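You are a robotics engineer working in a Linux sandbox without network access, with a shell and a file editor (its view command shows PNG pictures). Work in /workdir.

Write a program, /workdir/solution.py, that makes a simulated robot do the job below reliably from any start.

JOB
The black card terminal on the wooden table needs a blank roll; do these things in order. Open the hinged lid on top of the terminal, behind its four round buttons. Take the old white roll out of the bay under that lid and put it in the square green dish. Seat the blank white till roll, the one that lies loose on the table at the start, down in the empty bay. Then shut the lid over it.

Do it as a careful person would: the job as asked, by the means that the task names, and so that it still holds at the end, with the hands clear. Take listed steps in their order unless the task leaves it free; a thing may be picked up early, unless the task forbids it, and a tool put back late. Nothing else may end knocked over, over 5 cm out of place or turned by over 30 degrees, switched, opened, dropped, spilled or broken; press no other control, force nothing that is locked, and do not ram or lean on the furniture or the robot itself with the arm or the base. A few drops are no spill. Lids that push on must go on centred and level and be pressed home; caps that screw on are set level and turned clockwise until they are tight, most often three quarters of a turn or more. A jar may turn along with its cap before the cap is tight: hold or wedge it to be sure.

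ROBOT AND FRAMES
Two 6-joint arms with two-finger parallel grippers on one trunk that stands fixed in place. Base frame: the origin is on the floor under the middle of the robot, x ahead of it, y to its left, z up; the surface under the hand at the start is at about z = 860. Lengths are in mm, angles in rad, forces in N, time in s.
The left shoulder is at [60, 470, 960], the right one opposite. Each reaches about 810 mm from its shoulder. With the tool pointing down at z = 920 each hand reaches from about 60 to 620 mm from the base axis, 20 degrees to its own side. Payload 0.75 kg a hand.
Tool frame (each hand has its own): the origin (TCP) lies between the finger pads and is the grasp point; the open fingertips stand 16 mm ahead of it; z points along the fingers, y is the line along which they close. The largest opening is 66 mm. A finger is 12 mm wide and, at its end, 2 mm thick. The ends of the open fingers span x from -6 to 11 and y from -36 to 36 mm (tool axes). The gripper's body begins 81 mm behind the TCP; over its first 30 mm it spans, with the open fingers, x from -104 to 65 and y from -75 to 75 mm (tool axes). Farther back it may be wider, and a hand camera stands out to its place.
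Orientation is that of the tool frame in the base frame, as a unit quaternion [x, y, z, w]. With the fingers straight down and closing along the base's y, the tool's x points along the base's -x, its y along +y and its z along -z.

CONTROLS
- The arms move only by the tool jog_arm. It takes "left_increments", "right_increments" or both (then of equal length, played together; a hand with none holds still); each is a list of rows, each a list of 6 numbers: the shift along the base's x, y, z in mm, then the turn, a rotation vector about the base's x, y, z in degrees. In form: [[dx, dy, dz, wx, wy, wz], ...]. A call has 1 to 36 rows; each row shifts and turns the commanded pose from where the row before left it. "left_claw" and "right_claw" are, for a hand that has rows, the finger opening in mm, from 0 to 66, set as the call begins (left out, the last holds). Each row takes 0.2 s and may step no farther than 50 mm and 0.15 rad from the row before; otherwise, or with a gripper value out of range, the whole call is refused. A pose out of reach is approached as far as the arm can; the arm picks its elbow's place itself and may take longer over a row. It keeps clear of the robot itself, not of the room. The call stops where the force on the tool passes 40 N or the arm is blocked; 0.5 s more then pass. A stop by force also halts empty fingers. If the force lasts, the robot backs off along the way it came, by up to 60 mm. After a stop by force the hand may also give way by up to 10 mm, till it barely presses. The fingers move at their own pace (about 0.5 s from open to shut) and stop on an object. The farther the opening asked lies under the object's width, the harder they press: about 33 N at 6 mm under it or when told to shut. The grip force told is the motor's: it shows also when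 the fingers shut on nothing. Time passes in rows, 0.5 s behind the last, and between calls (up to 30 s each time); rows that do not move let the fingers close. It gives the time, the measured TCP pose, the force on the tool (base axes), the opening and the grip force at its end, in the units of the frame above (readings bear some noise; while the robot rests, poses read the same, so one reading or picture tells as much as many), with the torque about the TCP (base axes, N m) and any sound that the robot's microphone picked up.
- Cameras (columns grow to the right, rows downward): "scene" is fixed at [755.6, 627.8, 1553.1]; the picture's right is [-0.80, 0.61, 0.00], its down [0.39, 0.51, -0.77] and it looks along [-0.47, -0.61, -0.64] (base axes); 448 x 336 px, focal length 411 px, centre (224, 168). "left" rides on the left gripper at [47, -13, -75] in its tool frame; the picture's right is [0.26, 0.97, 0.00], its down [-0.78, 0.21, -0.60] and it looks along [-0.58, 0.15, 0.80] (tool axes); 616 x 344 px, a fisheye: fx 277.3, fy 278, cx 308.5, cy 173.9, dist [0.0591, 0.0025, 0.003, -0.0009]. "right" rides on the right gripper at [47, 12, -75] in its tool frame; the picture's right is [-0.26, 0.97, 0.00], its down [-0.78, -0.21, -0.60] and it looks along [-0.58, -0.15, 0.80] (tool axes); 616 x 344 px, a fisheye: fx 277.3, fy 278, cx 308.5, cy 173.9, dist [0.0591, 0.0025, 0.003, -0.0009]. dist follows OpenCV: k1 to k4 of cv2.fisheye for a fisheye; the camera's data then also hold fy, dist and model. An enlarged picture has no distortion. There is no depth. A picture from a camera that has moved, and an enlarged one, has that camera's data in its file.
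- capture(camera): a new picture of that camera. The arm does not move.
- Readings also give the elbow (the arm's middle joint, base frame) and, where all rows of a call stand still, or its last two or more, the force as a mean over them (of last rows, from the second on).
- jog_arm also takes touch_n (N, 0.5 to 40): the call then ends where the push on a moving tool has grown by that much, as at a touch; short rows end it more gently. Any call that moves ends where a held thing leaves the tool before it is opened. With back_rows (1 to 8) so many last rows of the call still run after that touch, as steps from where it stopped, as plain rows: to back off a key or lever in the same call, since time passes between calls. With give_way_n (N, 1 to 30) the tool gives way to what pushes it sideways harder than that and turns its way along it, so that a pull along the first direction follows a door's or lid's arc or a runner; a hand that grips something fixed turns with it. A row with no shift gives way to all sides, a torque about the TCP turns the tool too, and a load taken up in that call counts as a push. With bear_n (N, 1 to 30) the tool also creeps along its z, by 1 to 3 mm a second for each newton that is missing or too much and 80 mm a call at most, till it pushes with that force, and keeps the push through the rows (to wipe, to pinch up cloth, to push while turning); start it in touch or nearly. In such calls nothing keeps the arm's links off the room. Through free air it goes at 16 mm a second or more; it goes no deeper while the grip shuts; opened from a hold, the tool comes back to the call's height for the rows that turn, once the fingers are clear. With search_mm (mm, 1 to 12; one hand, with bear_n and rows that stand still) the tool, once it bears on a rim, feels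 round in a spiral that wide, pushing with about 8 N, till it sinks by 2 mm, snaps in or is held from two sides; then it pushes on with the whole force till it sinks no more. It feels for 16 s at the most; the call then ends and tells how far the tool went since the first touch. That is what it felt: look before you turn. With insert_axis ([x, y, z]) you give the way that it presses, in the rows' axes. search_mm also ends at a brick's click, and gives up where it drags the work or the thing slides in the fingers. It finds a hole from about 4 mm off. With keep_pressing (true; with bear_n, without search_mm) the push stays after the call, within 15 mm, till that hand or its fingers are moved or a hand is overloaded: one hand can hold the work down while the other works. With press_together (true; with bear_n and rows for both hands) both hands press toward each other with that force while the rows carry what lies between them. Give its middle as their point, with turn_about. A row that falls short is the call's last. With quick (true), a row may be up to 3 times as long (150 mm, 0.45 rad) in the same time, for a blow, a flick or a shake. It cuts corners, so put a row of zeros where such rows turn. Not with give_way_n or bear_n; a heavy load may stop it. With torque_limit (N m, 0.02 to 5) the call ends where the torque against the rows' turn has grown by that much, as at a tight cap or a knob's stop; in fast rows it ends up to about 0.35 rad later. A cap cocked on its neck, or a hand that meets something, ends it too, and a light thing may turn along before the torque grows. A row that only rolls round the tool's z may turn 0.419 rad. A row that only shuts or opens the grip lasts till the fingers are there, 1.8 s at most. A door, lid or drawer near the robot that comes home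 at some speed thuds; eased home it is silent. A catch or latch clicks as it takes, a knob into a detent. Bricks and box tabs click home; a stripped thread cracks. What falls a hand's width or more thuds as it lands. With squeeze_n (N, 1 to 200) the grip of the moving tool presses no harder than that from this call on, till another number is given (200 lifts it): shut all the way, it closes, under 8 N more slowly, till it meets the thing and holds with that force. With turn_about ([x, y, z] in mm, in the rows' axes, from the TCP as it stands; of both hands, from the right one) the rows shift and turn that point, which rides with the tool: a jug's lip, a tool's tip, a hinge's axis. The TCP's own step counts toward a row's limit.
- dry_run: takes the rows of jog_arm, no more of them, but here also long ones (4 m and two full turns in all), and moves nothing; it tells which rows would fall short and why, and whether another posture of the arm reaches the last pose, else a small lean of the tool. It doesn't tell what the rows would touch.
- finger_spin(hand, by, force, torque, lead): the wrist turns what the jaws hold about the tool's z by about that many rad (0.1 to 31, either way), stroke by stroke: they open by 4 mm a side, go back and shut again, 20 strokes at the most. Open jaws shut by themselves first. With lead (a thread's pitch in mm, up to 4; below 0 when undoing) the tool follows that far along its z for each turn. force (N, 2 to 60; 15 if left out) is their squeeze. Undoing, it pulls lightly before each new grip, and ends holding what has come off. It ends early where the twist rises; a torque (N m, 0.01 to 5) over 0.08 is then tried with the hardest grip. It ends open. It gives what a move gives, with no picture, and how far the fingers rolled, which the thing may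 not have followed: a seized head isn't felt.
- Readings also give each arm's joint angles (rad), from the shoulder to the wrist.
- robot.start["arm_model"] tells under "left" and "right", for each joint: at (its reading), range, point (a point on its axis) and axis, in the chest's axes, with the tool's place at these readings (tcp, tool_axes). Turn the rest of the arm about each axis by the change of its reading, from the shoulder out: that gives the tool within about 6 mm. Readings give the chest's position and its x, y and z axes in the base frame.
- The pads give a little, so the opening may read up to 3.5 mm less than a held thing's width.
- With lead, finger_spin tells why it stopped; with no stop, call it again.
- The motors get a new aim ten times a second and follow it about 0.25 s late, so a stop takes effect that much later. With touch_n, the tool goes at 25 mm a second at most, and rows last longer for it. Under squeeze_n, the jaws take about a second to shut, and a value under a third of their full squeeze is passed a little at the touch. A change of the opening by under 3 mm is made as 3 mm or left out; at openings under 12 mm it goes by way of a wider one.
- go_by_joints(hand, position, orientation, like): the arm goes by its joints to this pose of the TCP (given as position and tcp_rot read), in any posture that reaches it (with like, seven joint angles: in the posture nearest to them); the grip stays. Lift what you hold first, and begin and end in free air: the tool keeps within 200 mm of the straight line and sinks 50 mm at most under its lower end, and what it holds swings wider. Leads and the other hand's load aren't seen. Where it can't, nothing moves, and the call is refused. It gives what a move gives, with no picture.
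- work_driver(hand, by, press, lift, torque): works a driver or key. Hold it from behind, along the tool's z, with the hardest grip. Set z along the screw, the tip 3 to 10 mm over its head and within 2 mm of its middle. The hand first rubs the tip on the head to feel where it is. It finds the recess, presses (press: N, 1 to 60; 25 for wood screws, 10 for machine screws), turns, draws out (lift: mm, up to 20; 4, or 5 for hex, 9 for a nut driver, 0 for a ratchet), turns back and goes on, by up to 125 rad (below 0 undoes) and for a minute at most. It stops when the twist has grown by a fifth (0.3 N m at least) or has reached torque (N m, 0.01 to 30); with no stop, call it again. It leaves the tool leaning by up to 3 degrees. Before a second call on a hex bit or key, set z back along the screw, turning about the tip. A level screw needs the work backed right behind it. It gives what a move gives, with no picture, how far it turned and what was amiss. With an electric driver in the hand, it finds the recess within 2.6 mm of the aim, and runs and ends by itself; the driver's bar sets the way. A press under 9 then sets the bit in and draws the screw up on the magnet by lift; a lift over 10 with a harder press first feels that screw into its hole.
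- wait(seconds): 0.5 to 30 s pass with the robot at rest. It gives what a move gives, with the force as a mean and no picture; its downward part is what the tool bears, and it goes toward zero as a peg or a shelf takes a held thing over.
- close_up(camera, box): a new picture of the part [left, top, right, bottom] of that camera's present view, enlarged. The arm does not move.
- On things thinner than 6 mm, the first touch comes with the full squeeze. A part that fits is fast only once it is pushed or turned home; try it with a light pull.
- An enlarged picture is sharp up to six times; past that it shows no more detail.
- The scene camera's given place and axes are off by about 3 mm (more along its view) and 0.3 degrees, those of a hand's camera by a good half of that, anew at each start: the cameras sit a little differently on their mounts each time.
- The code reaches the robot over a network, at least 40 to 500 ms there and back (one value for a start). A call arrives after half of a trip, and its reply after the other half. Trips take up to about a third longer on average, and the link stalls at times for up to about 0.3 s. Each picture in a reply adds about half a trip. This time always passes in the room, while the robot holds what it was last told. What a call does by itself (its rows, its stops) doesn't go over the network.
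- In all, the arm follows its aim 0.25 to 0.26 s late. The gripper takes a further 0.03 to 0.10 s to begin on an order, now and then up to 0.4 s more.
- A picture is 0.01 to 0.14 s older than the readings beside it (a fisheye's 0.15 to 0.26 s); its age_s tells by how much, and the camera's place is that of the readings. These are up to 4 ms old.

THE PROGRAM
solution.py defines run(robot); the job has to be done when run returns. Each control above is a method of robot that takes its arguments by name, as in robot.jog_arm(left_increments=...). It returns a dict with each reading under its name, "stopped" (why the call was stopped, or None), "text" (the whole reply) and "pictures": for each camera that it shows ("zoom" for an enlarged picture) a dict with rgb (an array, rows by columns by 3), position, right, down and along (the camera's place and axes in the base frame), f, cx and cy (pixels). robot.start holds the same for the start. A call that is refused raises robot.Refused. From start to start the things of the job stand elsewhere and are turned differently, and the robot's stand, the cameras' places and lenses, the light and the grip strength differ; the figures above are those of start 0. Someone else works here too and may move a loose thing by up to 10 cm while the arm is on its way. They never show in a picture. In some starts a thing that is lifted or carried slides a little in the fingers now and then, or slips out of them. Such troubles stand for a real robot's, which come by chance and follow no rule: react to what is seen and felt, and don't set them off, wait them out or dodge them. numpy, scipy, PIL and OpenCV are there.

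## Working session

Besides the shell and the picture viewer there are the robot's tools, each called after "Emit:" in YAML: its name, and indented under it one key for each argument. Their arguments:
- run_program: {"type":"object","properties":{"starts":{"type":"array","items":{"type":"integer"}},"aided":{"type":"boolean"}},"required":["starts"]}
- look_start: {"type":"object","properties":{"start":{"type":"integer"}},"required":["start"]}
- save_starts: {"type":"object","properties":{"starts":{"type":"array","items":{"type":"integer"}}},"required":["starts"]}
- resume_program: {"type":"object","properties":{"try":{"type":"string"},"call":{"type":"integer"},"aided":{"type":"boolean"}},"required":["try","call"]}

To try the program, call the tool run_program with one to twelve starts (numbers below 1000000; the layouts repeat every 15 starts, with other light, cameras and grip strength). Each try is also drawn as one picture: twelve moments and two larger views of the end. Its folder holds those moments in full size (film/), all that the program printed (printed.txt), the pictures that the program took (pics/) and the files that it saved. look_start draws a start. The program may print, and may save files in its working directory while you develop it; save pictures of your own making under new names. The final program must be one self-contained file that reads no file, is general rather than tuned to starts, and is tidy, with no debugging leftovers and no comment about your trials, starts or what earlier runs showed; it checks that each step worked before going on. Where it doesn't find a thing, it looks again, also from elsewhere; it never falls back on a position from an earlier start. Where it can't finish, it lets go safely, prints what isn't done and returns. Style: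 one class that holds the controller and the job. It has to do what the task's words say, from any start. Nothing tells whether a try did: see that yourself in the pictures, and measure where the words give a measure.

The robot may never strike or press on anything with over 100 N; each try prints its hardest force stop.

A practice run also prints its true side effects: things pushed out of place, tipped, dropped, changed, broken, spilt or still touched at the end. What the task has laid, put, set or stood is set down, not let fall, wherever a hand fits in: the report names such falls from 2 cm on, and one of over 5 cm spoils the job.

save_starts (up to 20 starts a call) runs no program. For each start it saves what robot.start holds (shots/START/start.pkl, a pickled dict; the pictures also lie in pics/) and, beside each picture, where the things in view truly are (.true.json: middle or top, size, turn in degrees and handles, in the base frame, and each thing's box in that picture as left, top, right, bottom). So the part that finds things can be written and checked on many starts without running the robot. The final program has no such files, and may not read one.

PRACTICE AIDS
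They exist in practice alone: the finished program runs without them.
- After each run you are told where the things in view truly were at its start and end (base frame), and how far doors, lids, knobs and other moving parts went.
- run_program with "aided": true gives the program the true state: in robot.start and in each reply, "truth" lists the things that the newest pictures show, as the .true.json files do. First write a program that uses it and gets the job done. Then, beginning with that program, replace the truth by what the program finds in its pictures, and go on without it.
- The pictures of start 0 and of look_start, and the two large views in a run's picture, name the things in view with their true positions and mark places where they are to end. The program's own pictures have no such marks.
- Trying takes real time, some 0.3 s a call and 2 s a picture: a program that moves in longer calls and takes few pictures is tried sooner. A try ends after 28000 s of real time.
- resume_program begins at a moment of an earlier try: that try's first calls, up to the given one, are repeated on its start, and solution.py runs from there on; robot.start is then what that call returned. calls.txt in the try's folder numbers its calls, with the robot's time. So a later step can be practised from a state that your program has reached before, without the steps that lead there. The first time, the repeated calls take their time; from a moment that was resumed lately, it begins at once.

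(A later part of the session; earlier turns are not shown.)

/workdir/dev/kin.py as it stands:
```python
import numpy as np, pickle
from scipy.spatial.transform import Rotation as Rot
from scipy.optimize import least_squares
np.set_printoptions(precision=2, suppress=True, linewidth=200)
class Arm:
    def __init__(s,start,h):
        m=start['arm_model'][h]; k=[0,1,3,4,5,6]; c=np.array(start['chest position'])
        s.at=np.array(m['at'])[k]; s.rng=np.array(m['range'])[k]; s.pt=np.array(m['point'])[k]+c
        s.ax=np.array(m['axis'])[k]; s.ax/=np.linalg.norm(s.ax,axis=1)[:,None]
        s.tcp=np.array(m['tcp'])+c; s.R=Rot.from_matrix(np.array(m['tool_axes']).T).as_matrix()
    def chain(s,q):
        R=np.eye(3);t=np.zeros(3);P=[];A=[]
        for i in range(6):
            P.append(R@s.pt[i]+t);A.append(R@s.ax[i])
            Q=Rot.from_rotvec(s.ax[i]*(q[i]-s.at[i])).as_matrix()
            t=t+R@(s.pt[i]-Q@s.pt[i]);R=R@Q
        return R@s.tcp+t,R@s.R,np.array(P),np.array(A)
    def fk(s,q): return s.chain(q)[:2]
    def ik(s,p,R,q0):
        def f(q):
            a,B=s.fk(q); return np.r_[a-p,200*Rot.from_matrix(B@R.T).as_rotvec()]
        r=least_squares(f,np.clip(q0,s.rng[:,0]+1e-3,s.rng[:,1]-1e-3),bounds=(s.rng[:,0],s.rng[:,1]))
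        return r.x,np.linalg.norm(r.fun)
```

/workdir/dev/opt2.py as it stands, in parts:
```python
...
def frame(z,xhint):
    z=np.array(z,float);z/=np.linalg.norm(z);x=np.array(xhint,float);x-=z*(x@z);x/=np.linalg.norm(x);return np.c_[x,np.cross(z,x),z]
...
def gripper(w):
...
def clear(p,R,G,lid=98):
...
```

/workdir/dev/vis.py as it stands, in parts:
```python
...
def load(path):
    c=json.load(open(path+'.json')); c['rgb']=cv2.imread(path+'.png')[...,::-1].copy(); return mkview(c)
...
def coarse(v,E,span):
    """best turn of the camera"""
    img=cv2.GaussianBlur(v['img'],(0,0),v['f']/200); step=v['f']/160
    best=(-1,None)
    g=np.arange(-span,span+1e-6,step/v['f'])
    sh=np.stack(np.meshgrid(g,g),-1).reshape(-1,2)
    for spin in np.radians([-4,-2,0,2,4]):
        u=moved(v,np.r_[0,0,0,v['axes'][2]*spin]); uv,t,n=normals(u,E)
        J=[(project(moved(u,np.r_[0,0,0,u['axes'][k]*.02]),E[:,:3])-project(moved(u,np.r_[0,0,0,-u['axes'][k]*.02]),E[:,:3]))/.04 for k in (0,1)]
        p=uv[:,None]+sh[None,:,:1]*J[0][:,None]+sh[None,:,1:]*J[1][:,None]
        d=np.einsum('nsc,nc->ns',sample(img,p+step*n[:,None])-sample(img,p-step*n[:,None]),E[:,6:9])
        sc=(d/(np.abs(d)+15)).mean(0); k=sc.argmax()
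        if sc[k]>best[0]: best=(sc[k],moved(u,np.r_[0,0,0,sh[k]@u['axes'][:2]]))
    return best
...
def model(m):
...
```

```bash
cd /workdir; cat > dev/opt3.py <<'EOF'
from opt2 import *
def table(cam,hg,w,cx,lid):
    G=gripper(w)
    print('cam',cam,'depth',hg,'w',w,'contact x',cx,'lid',lid)
    for yaw in (0,-10,-20,-30,-35,-40,-45,-50,-55):
        row=''
        u=np.array([np.cos(np.radians(yaw)),np.sin(np.radians(yaw)),0])
        for tilt in (10,14,18,22,26,30,34):
            t=np.radians(tilt);z=u*np.sin(t)+[0,0,-np.cos(t)];R=frame(z,cam*u)
            p=-R@[cx,0,16]+[0,0,938-hg]
            C=clear(p,R,G,lid);k=min(C,key=C.get)
            row+='%5.1f %-12s'%(C[k],k)
        print(yaw,'\t',row)
table(-1,8,56,9.5,98)
table(-1,8,56,9.5,90)
for name,b in [('2',(497.5,125)),('0',(497.5,75)),('1',(497.5,25)),('8',(547.5,75)),('10',(547.5,25)),('4',(497.5,-25))]:
    sh=np.array([60-b[0],470-b[1],960]);o=[]
    u=np.array([1,-1,0])/2**.5
    for tilt in (18,22,26,30):
        t=np.radians(tilt);z=u*np.sin(t)+[0,0,-np.cos(t)];R=frame(z,-u);p=-R@[9.5,0,16]+[0,0,930]
        o.append([round(np.linalg.norm(p+[0,0,h]-200*z-sh)) for h in (0,65)])
    print(name,o)
EOF
cd dev; python3 opt3.py
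```

```text
cam -1 depth 8 w 56 contact x 9.5 lid 98
0 	  -0.6 d405-lid      0.8 d405-lid      2.0 finger-block  1.0 finger-block  0.0 finger-block -1.0 finger-block -1.3 finger-block
-10 	  -2.0 d405-lid     -0.3 d405-lid      2.2 rim           1.2 rim           0.4 rim           0.1 rim          -1.3 rim         
-20 	  -3.7 d405-lid     -1.8 d405-lid      1.1 d405-lid      1.0 rim          -0.8 rim          -1.3 rim          -3.3 rim         
-30 	  -4.9 d405-lid     -2.8 d405-lid      0.6 d405-lid      1.0 rim          -0.5 rim          -1.3 rim          -3.7 rim         
-35 	  -6.2 finger-lid   -2.6 d405-lid      0.1 d405-lid      1.4 rim           0.1 rim          -0.8 rim          -3.3 rim         
-40 	  -6.1 finger-lid   -4.5 finger-lid   -0.1 finger-lid    2.4 rim           1.1 rim           0.1 rim          -2.6 rim         
-45 	  -6.0 finger-lid   -6.2 finger-lid   -2.8 finger-lid    0.3 finger-lid    1.4 rim           0.1 rim          -2.5 rim         
-50 	  -6.1 finger-lid   -6.1 finger-lid   -5.1 rail-lid     -2.3 finger-lid    0.1 rim          -0.9 rim          -3.6 rim         
-55 	  -6.2 rail-lid     -6.1 finger-lid   -6.1 finger-lid   -4.7 rail-lid     -2.0 finger-lid   -1.8 rim          -4.3 rim         
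cam -1 depth 8 w 56 contact x 9.5 lid 90
0 	   2.5 d405-lid      2.5 finger-block  2.0 finger-block  1.0 finger-block  0.0 finger-block -1.0 finger-block -1.3 finger-block
-10 	   1.2 d405-lid      2.0 d405-lid      2.2 rim           1.2 rim           0.4 rim           0.1 rim          -1.3 rim         
-20 	  -2.6 finger-lid    0.8 d405-lid      1.7 rim           1.0 rim          -0.8 rim          -1.3 rim          -3.3 rim         
-30 	  -6.0 finger-lid   -4.9 finger-lid   -0.0 finger-lid    1.0 rim          -0.5 rim          -1.3 rim          -3.7 rim         
-35 	  -6.2 finger-lid   -6.2 finger-lid   -3.5 finger-lid    1.2 finger-lid    0.1 rim          -0.8 rim          -3.3 rim         
-40 	  -5.8 finger-lid   -6.2 finger-lid   -6.2 finger-lid   -2.2 finger-lid    1.1 rim           0.1 rim          -2.6 rim         
-45 	  -5.8 finger-lid   -6.2 finger-lid   -6.2 finger-lid   -5.3 finger-lid   -1.2 finger-lid    0.1 rim          -2.5 rim         
-50 	  -6.2 finger-lid   -6.2 finger-lid   -6.0 finger-lid   -6.2 finger-lid   -4.3 finger-lid   -0.9 rim          -3.6 rim         
-55 	  -5.7 rail-bar     -6.2 rail-lid     -6.1 finger-lid   -6.1 finger-lid   -6.2 finger-lid   -3.8 finger-lid   -4.3 rim         
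2 [[531, 556], [516, 541], [501, 526], [486, 511]]
0 [[561, 585], [546, 570], [531, 555], [516, 540]]
1 [[594, 616], [579, 601], [564, 586], [549, 571]]
8 [[597, 620], [582, 605], [567, 590], [553, 575]]
10 [[628, 650], [613, 635], [598, 620], [583, 605]]
4 [[629, 650], [614, 635], [599, 620], [584, 605]]
```

```bash
cd /workdir; python3 - <<'EOF'
import pickle, numpy as np
s=pickle.load(open('shots/0/start.pkl','rb'))
print(s.keys())
for k,c in s['pictures'].items(): print(k,{a:(b if a!='rgb' else b.shape) for a,b in c.items()})
print(s['arm_model']['left'])
print(s['left_position'],s['left_tcp_rot'],s['left_joint angles'])
L=pickle.load(open('runs/004_start0/log.pkl','rb'))
print(L[5][1]['text'])
for t,r,c in L:
    if t.startswith('arc100'): print(r['text'])
print(pickle.load(open('dev/model.pkl','rb')))
EOF
```

```text
dict_keys(['stopped', 'text', 'time_s', 'left_position', 'left_tcp_rot', 'left_force', 'left_ft_torque', 'left_width', 'left_finger_force', 'left_joint angles', 'left_elbow', 'right_position', 'right_tcp_rot', 'right_force', 'right_ft_torque', 'right_width', 'right_finger_force', 'right_joint angles', 'right_elbow', 'chest position', 'chest axes', 'pictures', 'arm_model'])
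scene {'position': array([ 755.6,  627.8, 1553.1]), 'right': array([-0.795 ,  0.6066,  0.    ]), 'down': array([ 0.3859,  0.5057, -0.7716]), 'along': array([-0.4681, -0.6134, -0.6362]), 'f': 411.4, 'cx': 224.0, 'cy': 168.0, 'age_s': 0.071, 'rgb': (336, 448, 3)}
right {'position': array([ 229.9,  -74.9, 1231.3]), 'right': array([ 0.2565,  0.9665, -0.012 ]), 'down': array([ 0.7794, -0.1994,  0.594 ]), 'along': array([ 0.5716, -0.1616, -0.8044]), 'f': 277.3, 'cx': 308.5, 'cy': 173.9, 'fy': 278.0, 'dist': array([ 0.0591,  0.0025,  0.003 , -0.0009]), 'model': 'fisheye', 'age_s': 0.207, 'rgb': (344, 616, 3)}
left {'position': array([ 215.4,  111.8, 1231.3]), 'right': array([-0.2543,  0.967 ,  0.0106]), 'down': array([0.7786, 0.1983, 0.5953]), 'along': array([ 0.5735,  0.1596, -0.8034]), 'f': 277.3, 'cx': 308.5, 'cy': 173.9, 'fy': 278.0, 'dist': array([ 0.0591,  0.0025,  0.003 , -0.0009]), 'model': 'fisheye', 'age_s': 0.215, 'rgb': (344, 616, 3)}
{'at': [1.04074, 0.22654, 0.0, 0.94143, -0.00052, 1.98514, 1.04039], 'range': [[-3.05433, 3.05433], [-1.81514, 1.22173], [0.0, 0.0], [0.03491, 3.10669], [-3.05433, 3.05433], [-1.8326, 2.19911], [-3.05433, 3.05433]], 'point': [[60.0, 470.0, -48.0], [60.0, 470.0, 0.0], [60.0, 470.0, 0.0], [123.4, 361.8, 279.0], [216.4, 203.0, 357.3], [262.9, 123.7, 396.5], [262.4, 124.7, 291.8]], 'axis': [[0.0, 0.0, -1.0], [0.8628, 0.5056, 0.0], [0.0, 0.0, 0.0], [0.8628, 0.5056, 0.0], [-0.4651, 0.7937, -0.392], [0.8627, 0.5057, 0.0005], [0.0054, -0.0102, 0.9999]], 'slides': [False, False, False, False, False, False, False], 'tcp': [261.9, 125.7, 196.8], 'tool_axes': [[-1.0, -0.0007, 0.0046], [-0.0007, 0.9999, 0.0102], [-0.0046, 0.0102, -0.9999]]}
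[261.7, 125.6, 1156.8] [0.0, 1.0, 0.005, -0.003] [1.04, 0.227, 0.0, 0.941, 0.0, 1.984, 1.04]
2.51 times; it has an f, cx and cy of its own
time_s: 29.4
left_position: [571.7, 123.7, 1044.9]
left_tcp_rot: [0.709, -0.056, -0.091, 0.697]
left_force: [-26.7, 7.7, 1.7]
left_ft_torque: [0.13, -0.21, -0.32]
left_width: 11.5
left_finger_force: 33.4
left_joint angles: [0.267, 0.932, 0.0, 0.787, 1.569, 1.51, 3.044]
left_elbow: [326.9, 397.1, 1091.1]
left hand out of reach, approached as far as the arm can: row 2 (row 2: joint 6 at its end (1 is at the shoulder); short by 7.0 mm and 0.07 rad)
right_position: [282.2, -350.9, 1159.1]
right_tcp_rot: [0.002, 1.0, 0.002, -0.003]
right_force: [3.2, 2.2, 0.7]
right_ft_torque: [-0.03, -0.03, -0.07]
right_width: 65.9
right_finger_force: 0.1
right_joint angles: [0.487, -0.3, 0.0, 1.55, 0.009, 1.895, 0.49]
right_elbow: [32.0, -484.9, 1264.0]
left joints allow a turn about the tool's z of: [6.109, 0.0]
chest position: [0.0, -0.1, 960.0]
chest axes: [[1.0, 0.0, 0.0], [0.0, 1.0, 0.0], [0.0, 0.0, 1.0]]
{'zd': np.float64(911.3365181207784), 'zb': np.float64(923.671035710634), 'rb': np.float64(12.003824582538908), 'lx': np.float64(-23.96443057371004), 'lh': np.float64(5.6819536563930635), 'lw': np.float64(20.124678780336914), 'px0': np.float64(-161.85257984637002), 'px1': np.float64(-92.07577145320869), 'py0': np.float64(-151.40065014833354), 'py1': np.float64(-61.77933114065484), 'tx0': np.float64(-129.94720598209847), 'tx1': np.float64(-103.48071426055577), 'tb': np.float64(-104.36352278491081), 'ty0': np.float64(-92.70568887081926), 'ty1': np.float64(-70.04426929562449), 'ts0': np.float64(-84.28868188694756), 'ts1': np.float64(-78.47879057151084), 'ps0': np.float64(-105.72768767400012), 'ps1': np.float64(-120.0862074225986), 'mx0': np.float64(-212.11157686137105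), 'mx1': np.float64(68.01791407099965), 'my0': np.float64(-190.0649013630058), 'my1': np.float64(80.21994069226572), 'mz': np.float64(865.4863266288304), 'zp': np.float64(911.1389156824874), 'a0': np.float64(-90.85662049269456), 'a1': np.float64(-100.48831436918621), 'a2': np.float64(-107.19466670871691), 'a3': np.float64(-116.81973352238484), 'rx': np.float64(-0.4656309927329783), 'ry': np.float64(-0.1900069540340415)}
```

```bash
cd /workdir; cat > dev/t.py <<'EOF'
import pickle, numpy as np
from kin import *
from opt2 import frame
np.set_printoptions(precision=2, suppress=True, linewidth=200)
s=pickle.load(open('../shots/0/start.pkl','rb')); A=Arm(s,'left')
for name,b in [('2',(497.5,125)),('0',(497.5,75)),('10',(547.5,25)),('4',(497.5,-25))]:
  for z0,z1 in [((0,-1,-.5),(0,-1,-.2)),((0,-1,-.5),(.3,-1,-.2)),((0,-1,-.5),(.3,-1,-.5)),((0,-1,-.5),(.3,-1,0)),((0,-1,-.5),(.3,-1,.15))]:
    q=np.array([.6,.5,1,1,1.2,1.5]);o=[]
    A.rng[5]=(-5,5)
    for a in (0,25,50,75,90,100):
        Q=Rot.from_euler('y',a,degrees=True);p=np.array([b[0]+52.5,b[1],964])+Q.apply((-83,46,20))
        z=np.array(z0)+(np.array(z1)-z0)*a/100;R=frame(z,Q.apply([0,0,1]));p=p-R@[5,0,6]
        q,m=A.ik(p,R,q);o.append('%.2f/%d'%(q[5],np.linalg.norm(p-200*R[:,2]-[60,470,960])))
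    print(name,z1,o,q)
EOF
cd dev; python3 t.py
```

```text
2 (0, -1, -0.2) ['1.19/436', '1.71/454', '2.20/482', '2.66/513', '2.93/531', '3.11/542'] [0.19 0.69 1.12 1.42 1.35 3.11]
2 (0.3, -1, -0.2) ['1.19/436', '1.70/441', '2.14/455', '2.54/473', '2.77/483', '2.92/488'] [0.23 0.5  1.46 1.58 1.02 2.92]
2 (0.3, -1, -0.5) ['1.19/436', '1.78/446', '2.31/467', '2.77/491', '3.02/504', '3.19/511'] [0.26 0.47 1.33 1.18 0.98 3.19]
2 (0.3, -1, 0) ['1.19/436', '1.65/438', '2.03/448', '2.39/463', '2.62/472', '2.77/478'] [0.22 0.55 1.51 1.83 1.12 2.77]
2 (0.3, -1, 0.15) ['1.19/436', '1.61/435', '1.95/443', '2.31/458', '2.54/468', '2.69/475'] [0.22 0.6  1.53 1.99 1.23 2.69]
0 (0, -1, -0.2) ['1.25/452', '1.77/468', '2.25/495', '2.71/525', '2.98/542', '3.16/553'] [0.28 0.74 1.03 1.42 1.26 3.16]
0 (0.3, -1, -0.2) ['1.25/452', '1.76/456', '2.19/470', '2.58/487', '2.81/496', '2.96/502'] [0.33 0.54 1.38 1.6  0.93 2.96]
0 (0.3, -1, -0.5) ['1.25/452', '1.85/461', '2.39/482', '2.85/505', '3.11/518', '3.28/525'] [0.36 0.53 1.24 1.15 0.91 3.28]
0 (0.3, -1, 0) ['1.25/452', '1.70/452', '2.07/462', '2.41/476', '2.63/486', '2.78/492'] [0.32 0.59 1.44 1.87 1.03 2.78]
0 (0.3, -1, 0.15) ['1.25/452', '1.65/450', '1.98/457', '2.31/471', '2.53/481', '2.68/489'] [0.32 0.64 1.46 2.04 1.13 2.68]
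10 (0, -1, -0.2) ['1.43/516', '1.95/531', '2.46/557', '2.98/586', '3.37/604', '3.59/614'] [0.34 1.17 0.2  1.3  1.27 3.59]
10 (0.3, -1, -0.2) ['1.43/516', '1.94/519', '2.38/532', '2.80/549', '3.05/559', '3.22/564'] [0.38 0.79 0.94 1.45 0.88 3.22]
10 (0.3, -1, -0.5) ['1.43/516', '2.03/524', '2.58/544', '3.08/567', '3.37/580', '3.57/587'] [0.41 0.83 0.69 0.98 0.98 3.57]
10 (0.3, -1, 0) ['1.43/516', '1.87/515', '2.25/525', '2.61/539', '2.84/549', '2.99/555'] [0.38 0.82 1.02 1.78 0.93 2.99]
10 (0.3, -1, 0.15) ['1.43/516', '1.82/513', '2.15/520', '2.49/534', '2.71/545', '2.86/553'] [0.38 0.86 1.04 1.98 1.   2.86]
4 (0, -1, -0.2) ['1.42/497', '1.93/511', '2.42/534', '2.88/562', '3.17/578', '3.37/588'] [0.44 0.92 0.68 1.37 1.13 3.37]
4 (0.3, -1, -0.2) ['1.42/497', '1.92/499', '2.35/512', '2.73/527', '2.96/536', '3.11/541'] [0.51 0.69 1.12 1.55 0.75 3.11]
4 (0.3, -1, -0.5) ['1.42/497', '2.04/506', '2.59/525', '3.08/547', '3.36/559', '3.55/566'] [0.53 0.71 0.92 1.   0.82 3.55]
4 (0.3, -1, 0) ['1.42/497', '1.84/495', '2.19/504', '2.51/517', '2.71/525', '2.85/531'] [0.5  0.72 1.19 1.9  0.83 2.85]
4 (0.3, -1, 0.15) ['1.42/497', '1.78/493', '2.07/499', '2.37/511', '2.57/521', '2.71/529'] [0.51 0.77 1.21 2.11 0.94 2.71]
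```

```bash
cd /workdir; cat > dev/p1.py <<'EOF'
"""Changes the paper roll of the card terminal.

Lengths are in mm and angles in rad. A pose is a pair (position, axes), the axes being the
columns of a matrix. The scene camera tells roughly where things are. Before each close
move the hand's camera is fitted to the thing's known edges, which tells how far the hand
truly lies from where its motors read it.
"""
from types import SimpleNamespace as Record

import cv2
import numpy as np
from scipy.optimize import least_squares
from scipy.spatial.transform import Rotation

AHEAD, LEFT, UP = np.eye(3)
TABLE = 860.0
SIDE = {"left": 1, "right": -1}

# The terminal, from the table under the middle of its bay; x runs from the buttons to the hinge.
DECK, BUTTON_TOP, BAY_FLOOR, BAY_RIM = 51.2, 63.7, 38.0, 92.5
BUTTONS = {"red": [(-152.3, 25)], "green": [(-152.3, -25)], "white": [(-92.3, 25), (-92.3, -25)]}
HINGE = np.array([52.5, 0, 104])
HANDLE_POST = np.array([-83, 46, 20])       # from the hinge, with the lid shut
LID_OPEN = np.radians(99)
SHELF = np.array([-135, -92, DECK])         # a flat spot of the deck that both hands reach

ROLL_RADIUS, CORE_RADIUS, ROLL_HEIGHT = 25.0, 7.8, 40.0
DISH_SIZE, DISH_FLOOR = (150, 125), 3.0

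JOINTS = [0, 1, 3, 4, 5, 6]                 # the readings hold one entry that is no joint
FRICTION = np.array([3, 15, 9, 2, 5, 2]) * 1e-3     # by how much each joint trails its aim
WIDE_OPEN = 66

GREY, RED, GREEN, BLUE = (.33, .34, .33), (1, -1, 0), (-1, 1, 0), (0, .3, .7)


# ---------------------------------------------------------------- geometry

def unit(vectors):
    vectors = np.asarray(vectors, float)
    return vectors / np.linalg.norm(vectors, axis=-1, keepdims=True)


def turn(vector):
    return Rotation.from_rotvec(vector).as_matrix()


def turn_between(start, end):
    return Rotation.from_matrix(end @ start.T).as_rotvec()


def axes_along(z, x_towards):
    y = unit(np.cross(z, x_towards))
    return np.column_stack([np.cross(y, unit(z)), y, unit(z)])


def from_frame(pose, points):
    return pose[0] + np.asarray(points, float) @ pose[1].T


def into_frame(pose, points):
    return (np.asarray(points, float) - pose[0]) @ pose[1]


def shifted(pose, by):
    return pose[0] + by, pose[1]


def between(start, end, step):
    """Evenly spaced poses after `start`, up to `end`."""
    shift, twist = end[0] - start[0], turn_between(start[1], end[1])
    count = int(max(np.linalg.norm(shift), 300 * np.linalg.norm(twist)) / step) + 1
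    return [(start[0] + shift * part, turn(twist * part) @ start[1])
            for part in np.arange(1, count + 1) / count]


def block(low, high, pose=(np.zeros(3), np.eye(3))):
    """A box, as the half spaces `normals @ point <= limits`."""
    normals = np.vstack([pose[1].T, -pose[1].T])
    return normals, np.r_[high, -np.array(low)] + normals @ pose[0]


def behind(eye, points, solids):
    """Which points one of the convex solids hides from the eye."""
    hidden = np.zeros(len(points), bool)
    for normals, limits in solids:
        rate = (points - eye) @ normals.T
        crossing = (limits - normals @ eye) / np.where(rate == 0, 1e-9, rate)
        hidden |= np.where(rate < 0, crossing, 0).max(1) < np.where(rate >= 0, crossing, 1).min(1).clip(max=1)
    return hidden


def finger_solids(width):
    """The two fingers in the tool's frame, with a margin."""
    return [(np.array([[0, 0, 1], [0, -side, 0], [0, side, .46], [-1, 0, .42], [1, 0, .3], [0, 0, -1]]),
             np.array([16, -width / 2, width / 2 + 9.4, 6.2, 15.3, 90]) + 2.5) for side in (1, -1)]


# ---------------------------------------------------------------- arm kinematics

def forward(arm, angles):
    """The tool's pose at these joint angles, and its Jacobian."""
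    origin, axes, points, directions = np.zeros(3), np.eye(3), [], []
    for point, turned, axis in zip(arm.points, turn(arm.axes * (angles - arm.at)[:, None]), arm.axes):
        points.append(origin + axes @ point)
        directions.append(axes @ axis)
        origin, axes = origin + axes @ (point - turned @ point), axes @ turned
    position = origin + axes @ arm.tool[0]
    jacobian = np.hstack([np.cross(directions, position - np.array(points)), 200 * np.array(directions)]).T
    return (position, axes @ arm.tool[1]), jacobian


def inverse(arm, pose, angles):
    """The joint angles near `angles` that come nearest to the pose, and by how much they miss it."""
    for _ in range(60):
        reached, jacobian = forward(arm, angles)
        miss = np.r_[pose[0] - reached[0], 200 * turn_between(reached[1], pose[1])]
        if np.linalg.norm(miss) < .02:
            break
        step = np.linalg.solve(jacobian.T @ jacobian + 50 * np.eye(6), jacobian.T @ miss)
        angles = np.clip(angles + step / max(1, 5 * np.abs(step).max()), *arm.limits)
    return angles, np.linalg.norm(miss)


# ---------------------------------------------------------------- pictures

def camera_pose(picture):
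    left, _, right = np.linalg.svd(np.column_stack([picture["right"], picture["down"], picture["along"]]))
    return np.array(picture["position"], float), left @ right


def project(view, points):
    x, y, z = np.moveaxis(into_frame(view.pose, points), -1, 0)
    if view.distortion is None:
        scale = 1 / np.maximum(z, 1e-3)
    else:
        radius = np.maximum(np.hypot(x, y), 1e-9)
        angle = np.arctan2(radius, z)
        scale = angle * np.polyval([*view.distortion[::-1], 1], angle ** 2) / radius
    return view.centre + view.focal * np.stack([x * scale, y * scale], -1)


def displaced(view, change, pivot=None):
    """The view with its camera shifted and turned by `change` (about the pivot, else about itself)."""
    pivot = view.pose[0] if pivot is None else pivot
    turned = turn(change[3:])
    pose = pivot + turned @ (view.pose[0] - pivot) + change[:3], turned @ view.pose[1]
    return Record(**{**vars(view), "pose": pose})


def sample(image, pixels):
    table = pixels.reshape(len(pixels), -1, 2).astype(np.float32)
    colours = cv2.remap(image, table, None, cv2.INTER_LINEAR, borderMode=cv2.BORDER_REPLICATE)
    return colours.reshape(*pixels.shape[:-1], -1)


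def visible(view, points, solids=()):
    pixels, local = project(view, points), into_frame(view.pose, points)
    seen = ((pixels > 3) & (pixels < np.array(view.image.shape[1::-1]) - 4)).all(1) & (unit(local)[:, 2] > .42)
    if view.mount is not None:
        seen &= ~behind(view.mount[0], from_frame(view.mount, local), view.own_parts)
    return seen & ~behind(view.pose[0], points, solids)


def plan_view(view, middle, reach, cell=2.0):
    """The picture as seen from above on the level through `middle`: points, colours, and which are seen."""
    steps = np.arange(-reach, reach + cell / 2, cell)
    points = middle + np.stack([*np.meshgrid(steps, steps), np.zeros((len(steps),) * 2)], -1)
    seen = visible(view, points.reshape(-1, 3)).reshape(points.shape[:2])
    return points, sample(view.image, project(view, points)), seen


def peaks(score, count, least):
    """Rows and columns of the highest local maxima."""
    rows, columns = np.nonzero((score >= cv2.dilate(score, np.ones((15, 15)))) & (score > least))
    order = np.argsort(-score[rows, columns])[:count]
    return list(zip(rows[order], columns[order]))


# ---------------------------------------------------------------- edge models
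# An edge point is a row of: place (3), level normal (3), the mix of colours that rises along the
# normal (3), and whether it shows only from the side that the normal points to (1).

def outline(corners, height, colour, count=5, closed=True):
    corners = np.array(corners, float)
    sides = zip(corners, np.roll(corners, -1, 0) if closed else corners[1:])
    return np.array([[*(start + (end - start) * part), height, *np.cross(UP, unit([*(end - start), 0])), *colour, 0]
                     for start, end in sides for part in (np.arange(count) + .5) / count])


def rectangle(x0, x1, y0, y1):
    return [(x0, y0), (x1, y0), (x1, y1), (x0, y1)]


def ring(middle, radius, colour, count=24, far_half=True):
    angles = np.arange(count) * 2 * np.pi / count
    outward = np.column_stack([np.cos(angles), np.sin(angles), 0 * angles])
    return np.array([[*(middle + radius * way), *-way, *colour, far_half] for way in outward])


def terminal_edges():
    """Buttons, their labels, the card pad with its letters, and the mat."""
    edges = [outline(rectangle(-161.9, -92.1, -151.4, -61.8), DECK, (-1, 0, 1), 8),
             outline(rectangle(-212.1, 68, -190.1, 80.2), 5.5, (-.6, -.4, 0), 14)]
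    for stroke in ([(-107.6, -92.7), (-103.5, -92.7), (-103.5, -70), (-107.6, -70)],
                   [(-107.6, -78.5), (-129.9, -78.5), (-129.9, -84.3), (-107.6, -84.3)],
                   [(-129.9, -116.8), (-103.5, -107.2), (-103.5, -100.5), (-129.9, -90.9)],
                   [(-103.5, -132), (-103.5, -120.1), (-129.9, -120.1), (-129.9, -125.6)]):
        edges.append(outline(stroke, DECK, GREY, 3, closed=False))
    for name, colour in (("red", RED), ("green", GREEN), ("white", GREY)):
        for x, y in BUTTONS[name]:
            edges.append(ring(np.array([x, y, BUTTON_TOP]), 12, colour))
            edges.append(outline(rectangle(x - 29.7, x - 18.3, y - 20.1, y + 20.1), DECK, GREY))
    return np.vstack(edges)


def terminal_solids(pose, lid_angle):
    lid = from_frame(pose, HINGE), pose[1] @ turn(lid_angle * LEFT)
    solids = [block((-190, -163, 0), (-52, 57, DECK - 2), pose), block((-54, -163, 0), (56, -52, 112), pose),
              block((-54, -54, 0), (56, 56, BAY_RIM + 2), pose),
              block((-106, -54, -13), (2, 54, 4), lid), block((-91, -55, 0), (-75, 55, 42), lid)]
    return solids + [block((x - 11, y - 11, 0), (x + 11, y + 11, BUTTON_TOP - 3), pose)
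                     for spots in BUTTONS.values() for x, y in spots]


def roll_edges(top):
    return np.vstack([ring(top, ROLL_RADIUS, BLUE, 64, False), ring(top, CORE_RADIUS, -np.array(BLUE), 32, False)])


def placed(pose, edges):
    return np.column_stack([from_frame(pose, edges[:, :3]), edges[:, 3:6] @ pose[1].T, edges[:, 6:]])


def edges_in_view(view, edges, solids):
    rays = unit(edges[:, :3] - view.pose[0])
    facing = (edges[:, 9] == 0) | ((rays * edges[:, 3:6]).sum(1) < .08)
    return edges[visible(view, edges[:, :3], solids) & facing & (rays[:, 2] < -.2)]


def edges_in_picture(view, edges):
    """Pixel, tangent and normal of each edge point."""
    points, normals = edges[:, :3], edges[:, 3:6]
    pixels = project(view, points)
    tangents = unit(project(view, points + np.cross(normals, UP)) - pixels)
    across = tangents @ [[0, 1], [-1, 0]]
    return pixels, tangents, across * np.sign(((project(view, points + normals) - pixels) * across).sum(1))[:, None]


def trace(view, edges, reach):
    """Where, within `reach` pixels along its normal, each edge truly lies, and whether it was found."""
    pixels, tangents, normals = edges_in_picture(view, edges)
    steps = np.arange(-reach - 1.5, reach + 1.51, .5)
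    strips = pixels[:, None] + steps[:, None] * normals[:, None]
    profile = sum(np.einsum("nsc,nc->ns", sample(view.image, strips + side * tangents[:, None]), edges[:, 6:9])
                  for side in (-1, 0, 1)) / 3
    slope, steps = (profile[:, 4:] - profile[:, :-4]) / 2, steps[3:-3]
    crest = (slope[:, 1:-1] >= slope[:, :-2]) & (slope[:, 1:-1] > slope[:, 2:])
    rows, best = np.arange(len(edges)), np.argmax(crest * slope[:, 1:-1] * np.exp(-.5 * (steps / reach) ** 2), 1)
    before, top, after = (slope[rows, best + k] for k in range(3))
    offsets = steps[best] + .25 * np.clip((before - after) / np.minimum(before - 2 * top + after, -1e-6), -1, 1)
    return pixels + offsets[:, None] * normals, normals, crest[rows, best] & (top > 2.5)


def swivelled(view, edges, span):
    """The view with its camera turned, by up to `span`, to where the edges match the picture best."""
    image, step = cv2.GaussianBlur(view.image, (0, 0), view.focal[0] / 200), view.focal[0] / 160
    turns = np.stack(np.meshgrid(*[np.arange(-span, span, 1 / 160)] * 2), -1).reshape(-1, 2)
    results = []
    for roll in np.radians([0, -2, 2, -4, 4, -6, 6]):
        rolled = displaced(view, np.r_[0, 0, 0, roll * view.pose[1][:, 2]])
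        pixels, _, normals = edges_in_picture(rolled, edges)
        rates = [(project(displaced(rolled, np.r_[0, 0, 0, .01 * axis]), edges[:, :3]) - pixels) / .01
                 for axis in rolled.pose[1].T[:2]]
        tried = pixels[:, None] + np.einsum("tk,knp->ntp", turns, rates)
        rise = sample(image, tried + step * normals[:, None]) - sample(image, tried - step * normals[:, None])
        rise = np.einsum("ntc,nc->nt", rise, edges[:, 6:9])
        score = (rise / (np.abs(rise) + 15)).mean(0)
        results.append((score.max(), displaced(rolled, np.r_[0, 0, 0, rolled.pose[1][:, :2] @ turns[score.argmax()]])))
    return max(results, key=lambda result: result[0])[1]


def register(view, edges, solids, spread, span=0.0, pivot=None):
    """Moves the view's camera till the model's edges lie on those of the picture.

    `spread` tells how far it may be expected to shift and turn. Gives the moved view, the
    number of edge points that then agree, and their share of those in view.
    """
    change, scale = np.zeros(6), max(1, view.focal[0] / 400)
    if span and len(in_view := edges_in_view(view, edges, solids)):
        change[3:] = turn_between(view.pose[1], swivelled(view, in_view, span).pose[1])
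    for reach in scale * np.array([7, 5, 3.5, 2.5, 2]):
        moved = displaced(view, change, pivot)
        in_view = edges_in_view(moved, edges, solids)
        if len(in_view) < 12:
            return view, 0, 0.0
        targets, normals, found = trace(moved, in_view, reach)

        def misses(guess):
            pixels = project(displaced(view, guess, pivot), in_view[found, :3])
            return np.r_[((pixels - targets[found]) * normals[found]).sum(1), .5 * scale * guess / spread]

        fit = least_squares(misses, change, loss="cauchy", f_scale=reach / 4, x_scale=spread)
        change = fit.x
    agreeing = int((np.abs(fit.fun[:-6]) < scale).sum())
    return displaced(view, change, pivot), agreeing, agreeing / len(in_view)


# ---------------------------------------------------------------- finding things

def terminal_guesses(view):
    """Poses at which a red, a green and two white spots lie like the terminal's buttons, the best first."""
    points, colours, seen = plan_view(view, np.array([450, 0, TABLE + BUTTON_TOP]), 450)
    red, green, blue = np.moveaxis(colours, -1, 0)
    tints = {"red": red - 2 * np.maximum(green, blue) + np.minimum(green, blue),
             "green": 2 * (green - np.maximum(red, blue)), "white": colours.min(-1)}
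    spots = {name: (cv2.GaussianBlur(tint.clip(0), (0, 0), 2.5) - cv2.GaussianBlur(tint.clip(0), (0, 0), 9)) * seen
             for name, tint in tints.items()}
    guesses = []
    for row, column in peaks(spots["red"], 12, 5):
        tried = []
        for yaw in np.radians(np.arange(-180, 180, 1.5)):
            axes = turn(yaw * UP)
            origin = points[row, column] - axes @ [*BUTTONS["red"][0], BUTTON_TOP]
            scores = [sample(spots[name], (from_frame((origin, axes), [[[x, y, 0]]]) - points[0, 0])[..., :2] / 2).item()
                      for name in spots for x, y in BUTTONS[name]]
            tried.append((np.prod(np.clip(scores, 0, None)) ** .25, (origin, axes)))
        guesses.append(max(tried, key=lambda guess: guess[0]))
    return [pose for score, pose in sorted(guesses, key=lambda guess: -guess[0])[:3] if score > 8]


def roll_guesses(view, middle, reach, count=3):
    """Points on the level of `middle` that look like a white disc with a dark core, the best first."""
    points, colours, seen = plan_view(view, middle, reach)
    white = cv2.GaussianBlur(colours.min(-1), (0, 0), .8)
    ways = [np.round(8.5 * np.array([np.cos(angle), np.sin(angle)])).astype(int) for angle in np.arange(16) * np.pi / 8]
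    around = np.sort([np.where(np.roll(seen, way, (0, 1)), np.roll(white, way, (0, 1)), 255) for way in ways], 0)
    shown = sum(np.roll(seen, way, (0, 1)).astype(int) for way in ways)
    core = cv2.GaussianBlur(colours[..., 1], (0, 0), 1.8)
    score = (around[1] - core - .5 * (around[7] - around[1])) / (around[1] + 40) * (seen & (shown >= 10))
    return [points[row, column] for row, column in peaks(score.astype(np.float32), count, .12)]


def dish_guess(view, middle, reach):
    """The middle of the green oblong that fits the picture best, and the share of it that shows green."""
    points, colours, seen = plan_view(view, np.array([*middle[:2], TABLE + 22]), reach, 4.0)
    red, green, blue = np.moveaxis(colours, -1, 0)
    is_green = seen & (green > 1.12 * np.maximum(red, blue) + 4)
    is_wood = seen & (red > 1.15 * blue + 10) & (red > green) & (red > 90)
    evidence = is_green.astype(np.float32) - is_wood
    results = []
    for yaw in range(0, 180, 6):
        shape = cv2.fillConvexPoly(np.zeros((57, 57), np.float32), np.int32(16 * cv2.boxPoints(
            ((28, 28), (DISH_SIZE[0] / 4, DISH_SIZE[1] / 4), yaw))), 1, shift=4)
        score = cv2.filter2D(evidence, -1, shape / shape.sum(), borderType=cv2.BORDER_CONSTANT)
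        results.append((score.max(), points[score > score.max() - .01].mean(0)))
    share, point = max(results, key=lambda result: result[0])
    return np.array([*point[:2], TABLE + DISH_FLOOR]), share
EOF
cat > dev/t.py <<'EOF'
import pickle, json, time, sys
from p1 import *
np.set_printoptions(precision=1, suppress=True, linewidth=200)
def mk(c):
    return Record(pose=camera_pose(c),image=cv2.GaussianBlur(c['rgb'].astype(np.float32),(0,0),.7),focal=np.array([c['f'],c.get('fy',c['f'])]),centre=np.array([c['cx'],c['cy']])-.5,distortion=c.get('dist'),mount=None)
if __name__=='__main__':
  E=terminal_edges()
  for i in range(15):
    s=pickle.load(open(f'../shots/{i}/start.pkl','rb')); T={t['name']:t for t in json.load(open(f'../shots/{i}/pics/000_scene.true.json'))['things']}
    v=mk(s['pictures']['scene']); t0=time.time()
    g=terminal_guesses(v); tp=np.array(T['card terminal']['centre'])+[72.5,55,-55]
    o=[(p[0][:2]-tp[:2],round(np.degrees(turn_between(np.eye(3),p[1])[2]),1)) for p in g]
    u,n,sh=register(v,placed(g[0],E),terminal_solids(g[0],0),np.array([8,8,4,.005,.005,.05]),pivot=from_frame(g[0],[-120,0,50]))
    r=roll_guesses(v,np.array([500,0,900.]),550); d,share=dish_guess(v,[500,0],600)
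    print(i,o,n,round(sh,2),'roll',[(p-T['till roll']['centre'])[:2] for p in r],'dish',(d-T['foam dish']['centre'])[:2],round(share,2),round(time.time()-t0,1))
EOF
cd dev; python3 t.py
```

```text
0 [(array([-3.9, -2. ]), np.float64(-1.5))] 213 0.93 roll [array([-4.,  1.]), array([ -6., 343.]), array([-384.,  137.])] dish [-7.3 -3.3] 0.95 0.5
1 [(array([ 0.8, -4. ]), np.float64(0.0))] 229 0.94 roll [array([-397.,  803.]), array([ 1., -7.]), array([-349.,    9.])] dish [ 0. -9.] 0.95 0.5
2 [(array([8.8, 2. ]), np.float64(0.0))] 230 0.99 roll [array([9., 1.]), array([ 25., 279.]), array([159., 257.])] dish [11.  1.] 0.95 0.5
3 [(array([-5.9, -2. ]), np.float64(-1.5))] 233 0.96 roll [array([-8., -1.]), array([  8., 299.]), array([106., 159.])] dish [-7.  0.] 0.98 0.5
4 [(array([ 4.1, -6. ]), np.float64(-1.5))] 220 0.94 roll [array([ 6., -7.]), array([ 36., 345.]), array([-154.,   67.])] dish [ 4. -8.] 0.96 0.4
5 [(array([0.8, 4. ]), np.float64(0.0))] 234 0.96 roll [array([1., 3.]), array([-391., -145.]), array([-419.,   39.])] dish [ 1. -1.] 0.98 0.5
6 [(array([-1.2, -4. ]), np.float64(0.0))] 223 0.93 roll [array([ -8., 260.]), array([-364.,  614.]), array([-398.,  308.])] dish [ 0. -6.] 0.93 0.4
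7 [(array([-7.2, -4. ]), np.float64(0.0))] 231 0.95 roll [array([-7., -7.]), array([-475., -185.]), array([ 35., 155.])] dish [-6. -5.] 0.99 0.4
8 [(array([ 9.4, -8. ]), np.float64(1.5))] 232 1.0 roll [array([10., -8.]), array([-22., 294.]), array([-222.,  648.])] dish [  8.3 -12.3] 0.95 0.5
9 [(array([-3.2,  8. ]), np.float64(0.0))] 231 0.95 roll [array([-5.,  8.]), array([-425.,  792.]), array([-321.,    8.])] dish [-6.  3.] 0.96 0.5
10 [(array([ 0.1, -6. ]), np.float64(-1.5))] 216 0.94 roll [array([-2., -6.]), array([-32., 360.]), array([-464.,  260.])] dish [-2.3 -7.7] 0.93 0.4
11 [(array([2.8, 0. ]), np.float64(0.0))] 202 0.91 roll [array([-44., 297.]), array([2., 1.]), array([-428.,  127.])] dish [-4. -9.] 0.92 0.4
12 [(array([ 6.8, -6. ]), np.float64(0.0))] 219 0.94 roll [array([556., 468.]), array([ 8., -6.])] dish [ 3. -7.] 0.96 0.5
13 [(array([-1.2, -2. ]), np.float64(0.0))] 229 0.99 roll [array([ 0., -3.]), array([ -4., 355.]), array([ 56., -65.])] dish [-1.3 -2. ] 0.94 0.5
14 [(array([ 8.1, -4. ]), np.float64(-1.5))] 239 0.98 roll [array([10., -2.])] dish [ 9. -3.] 0.96 0.5
```

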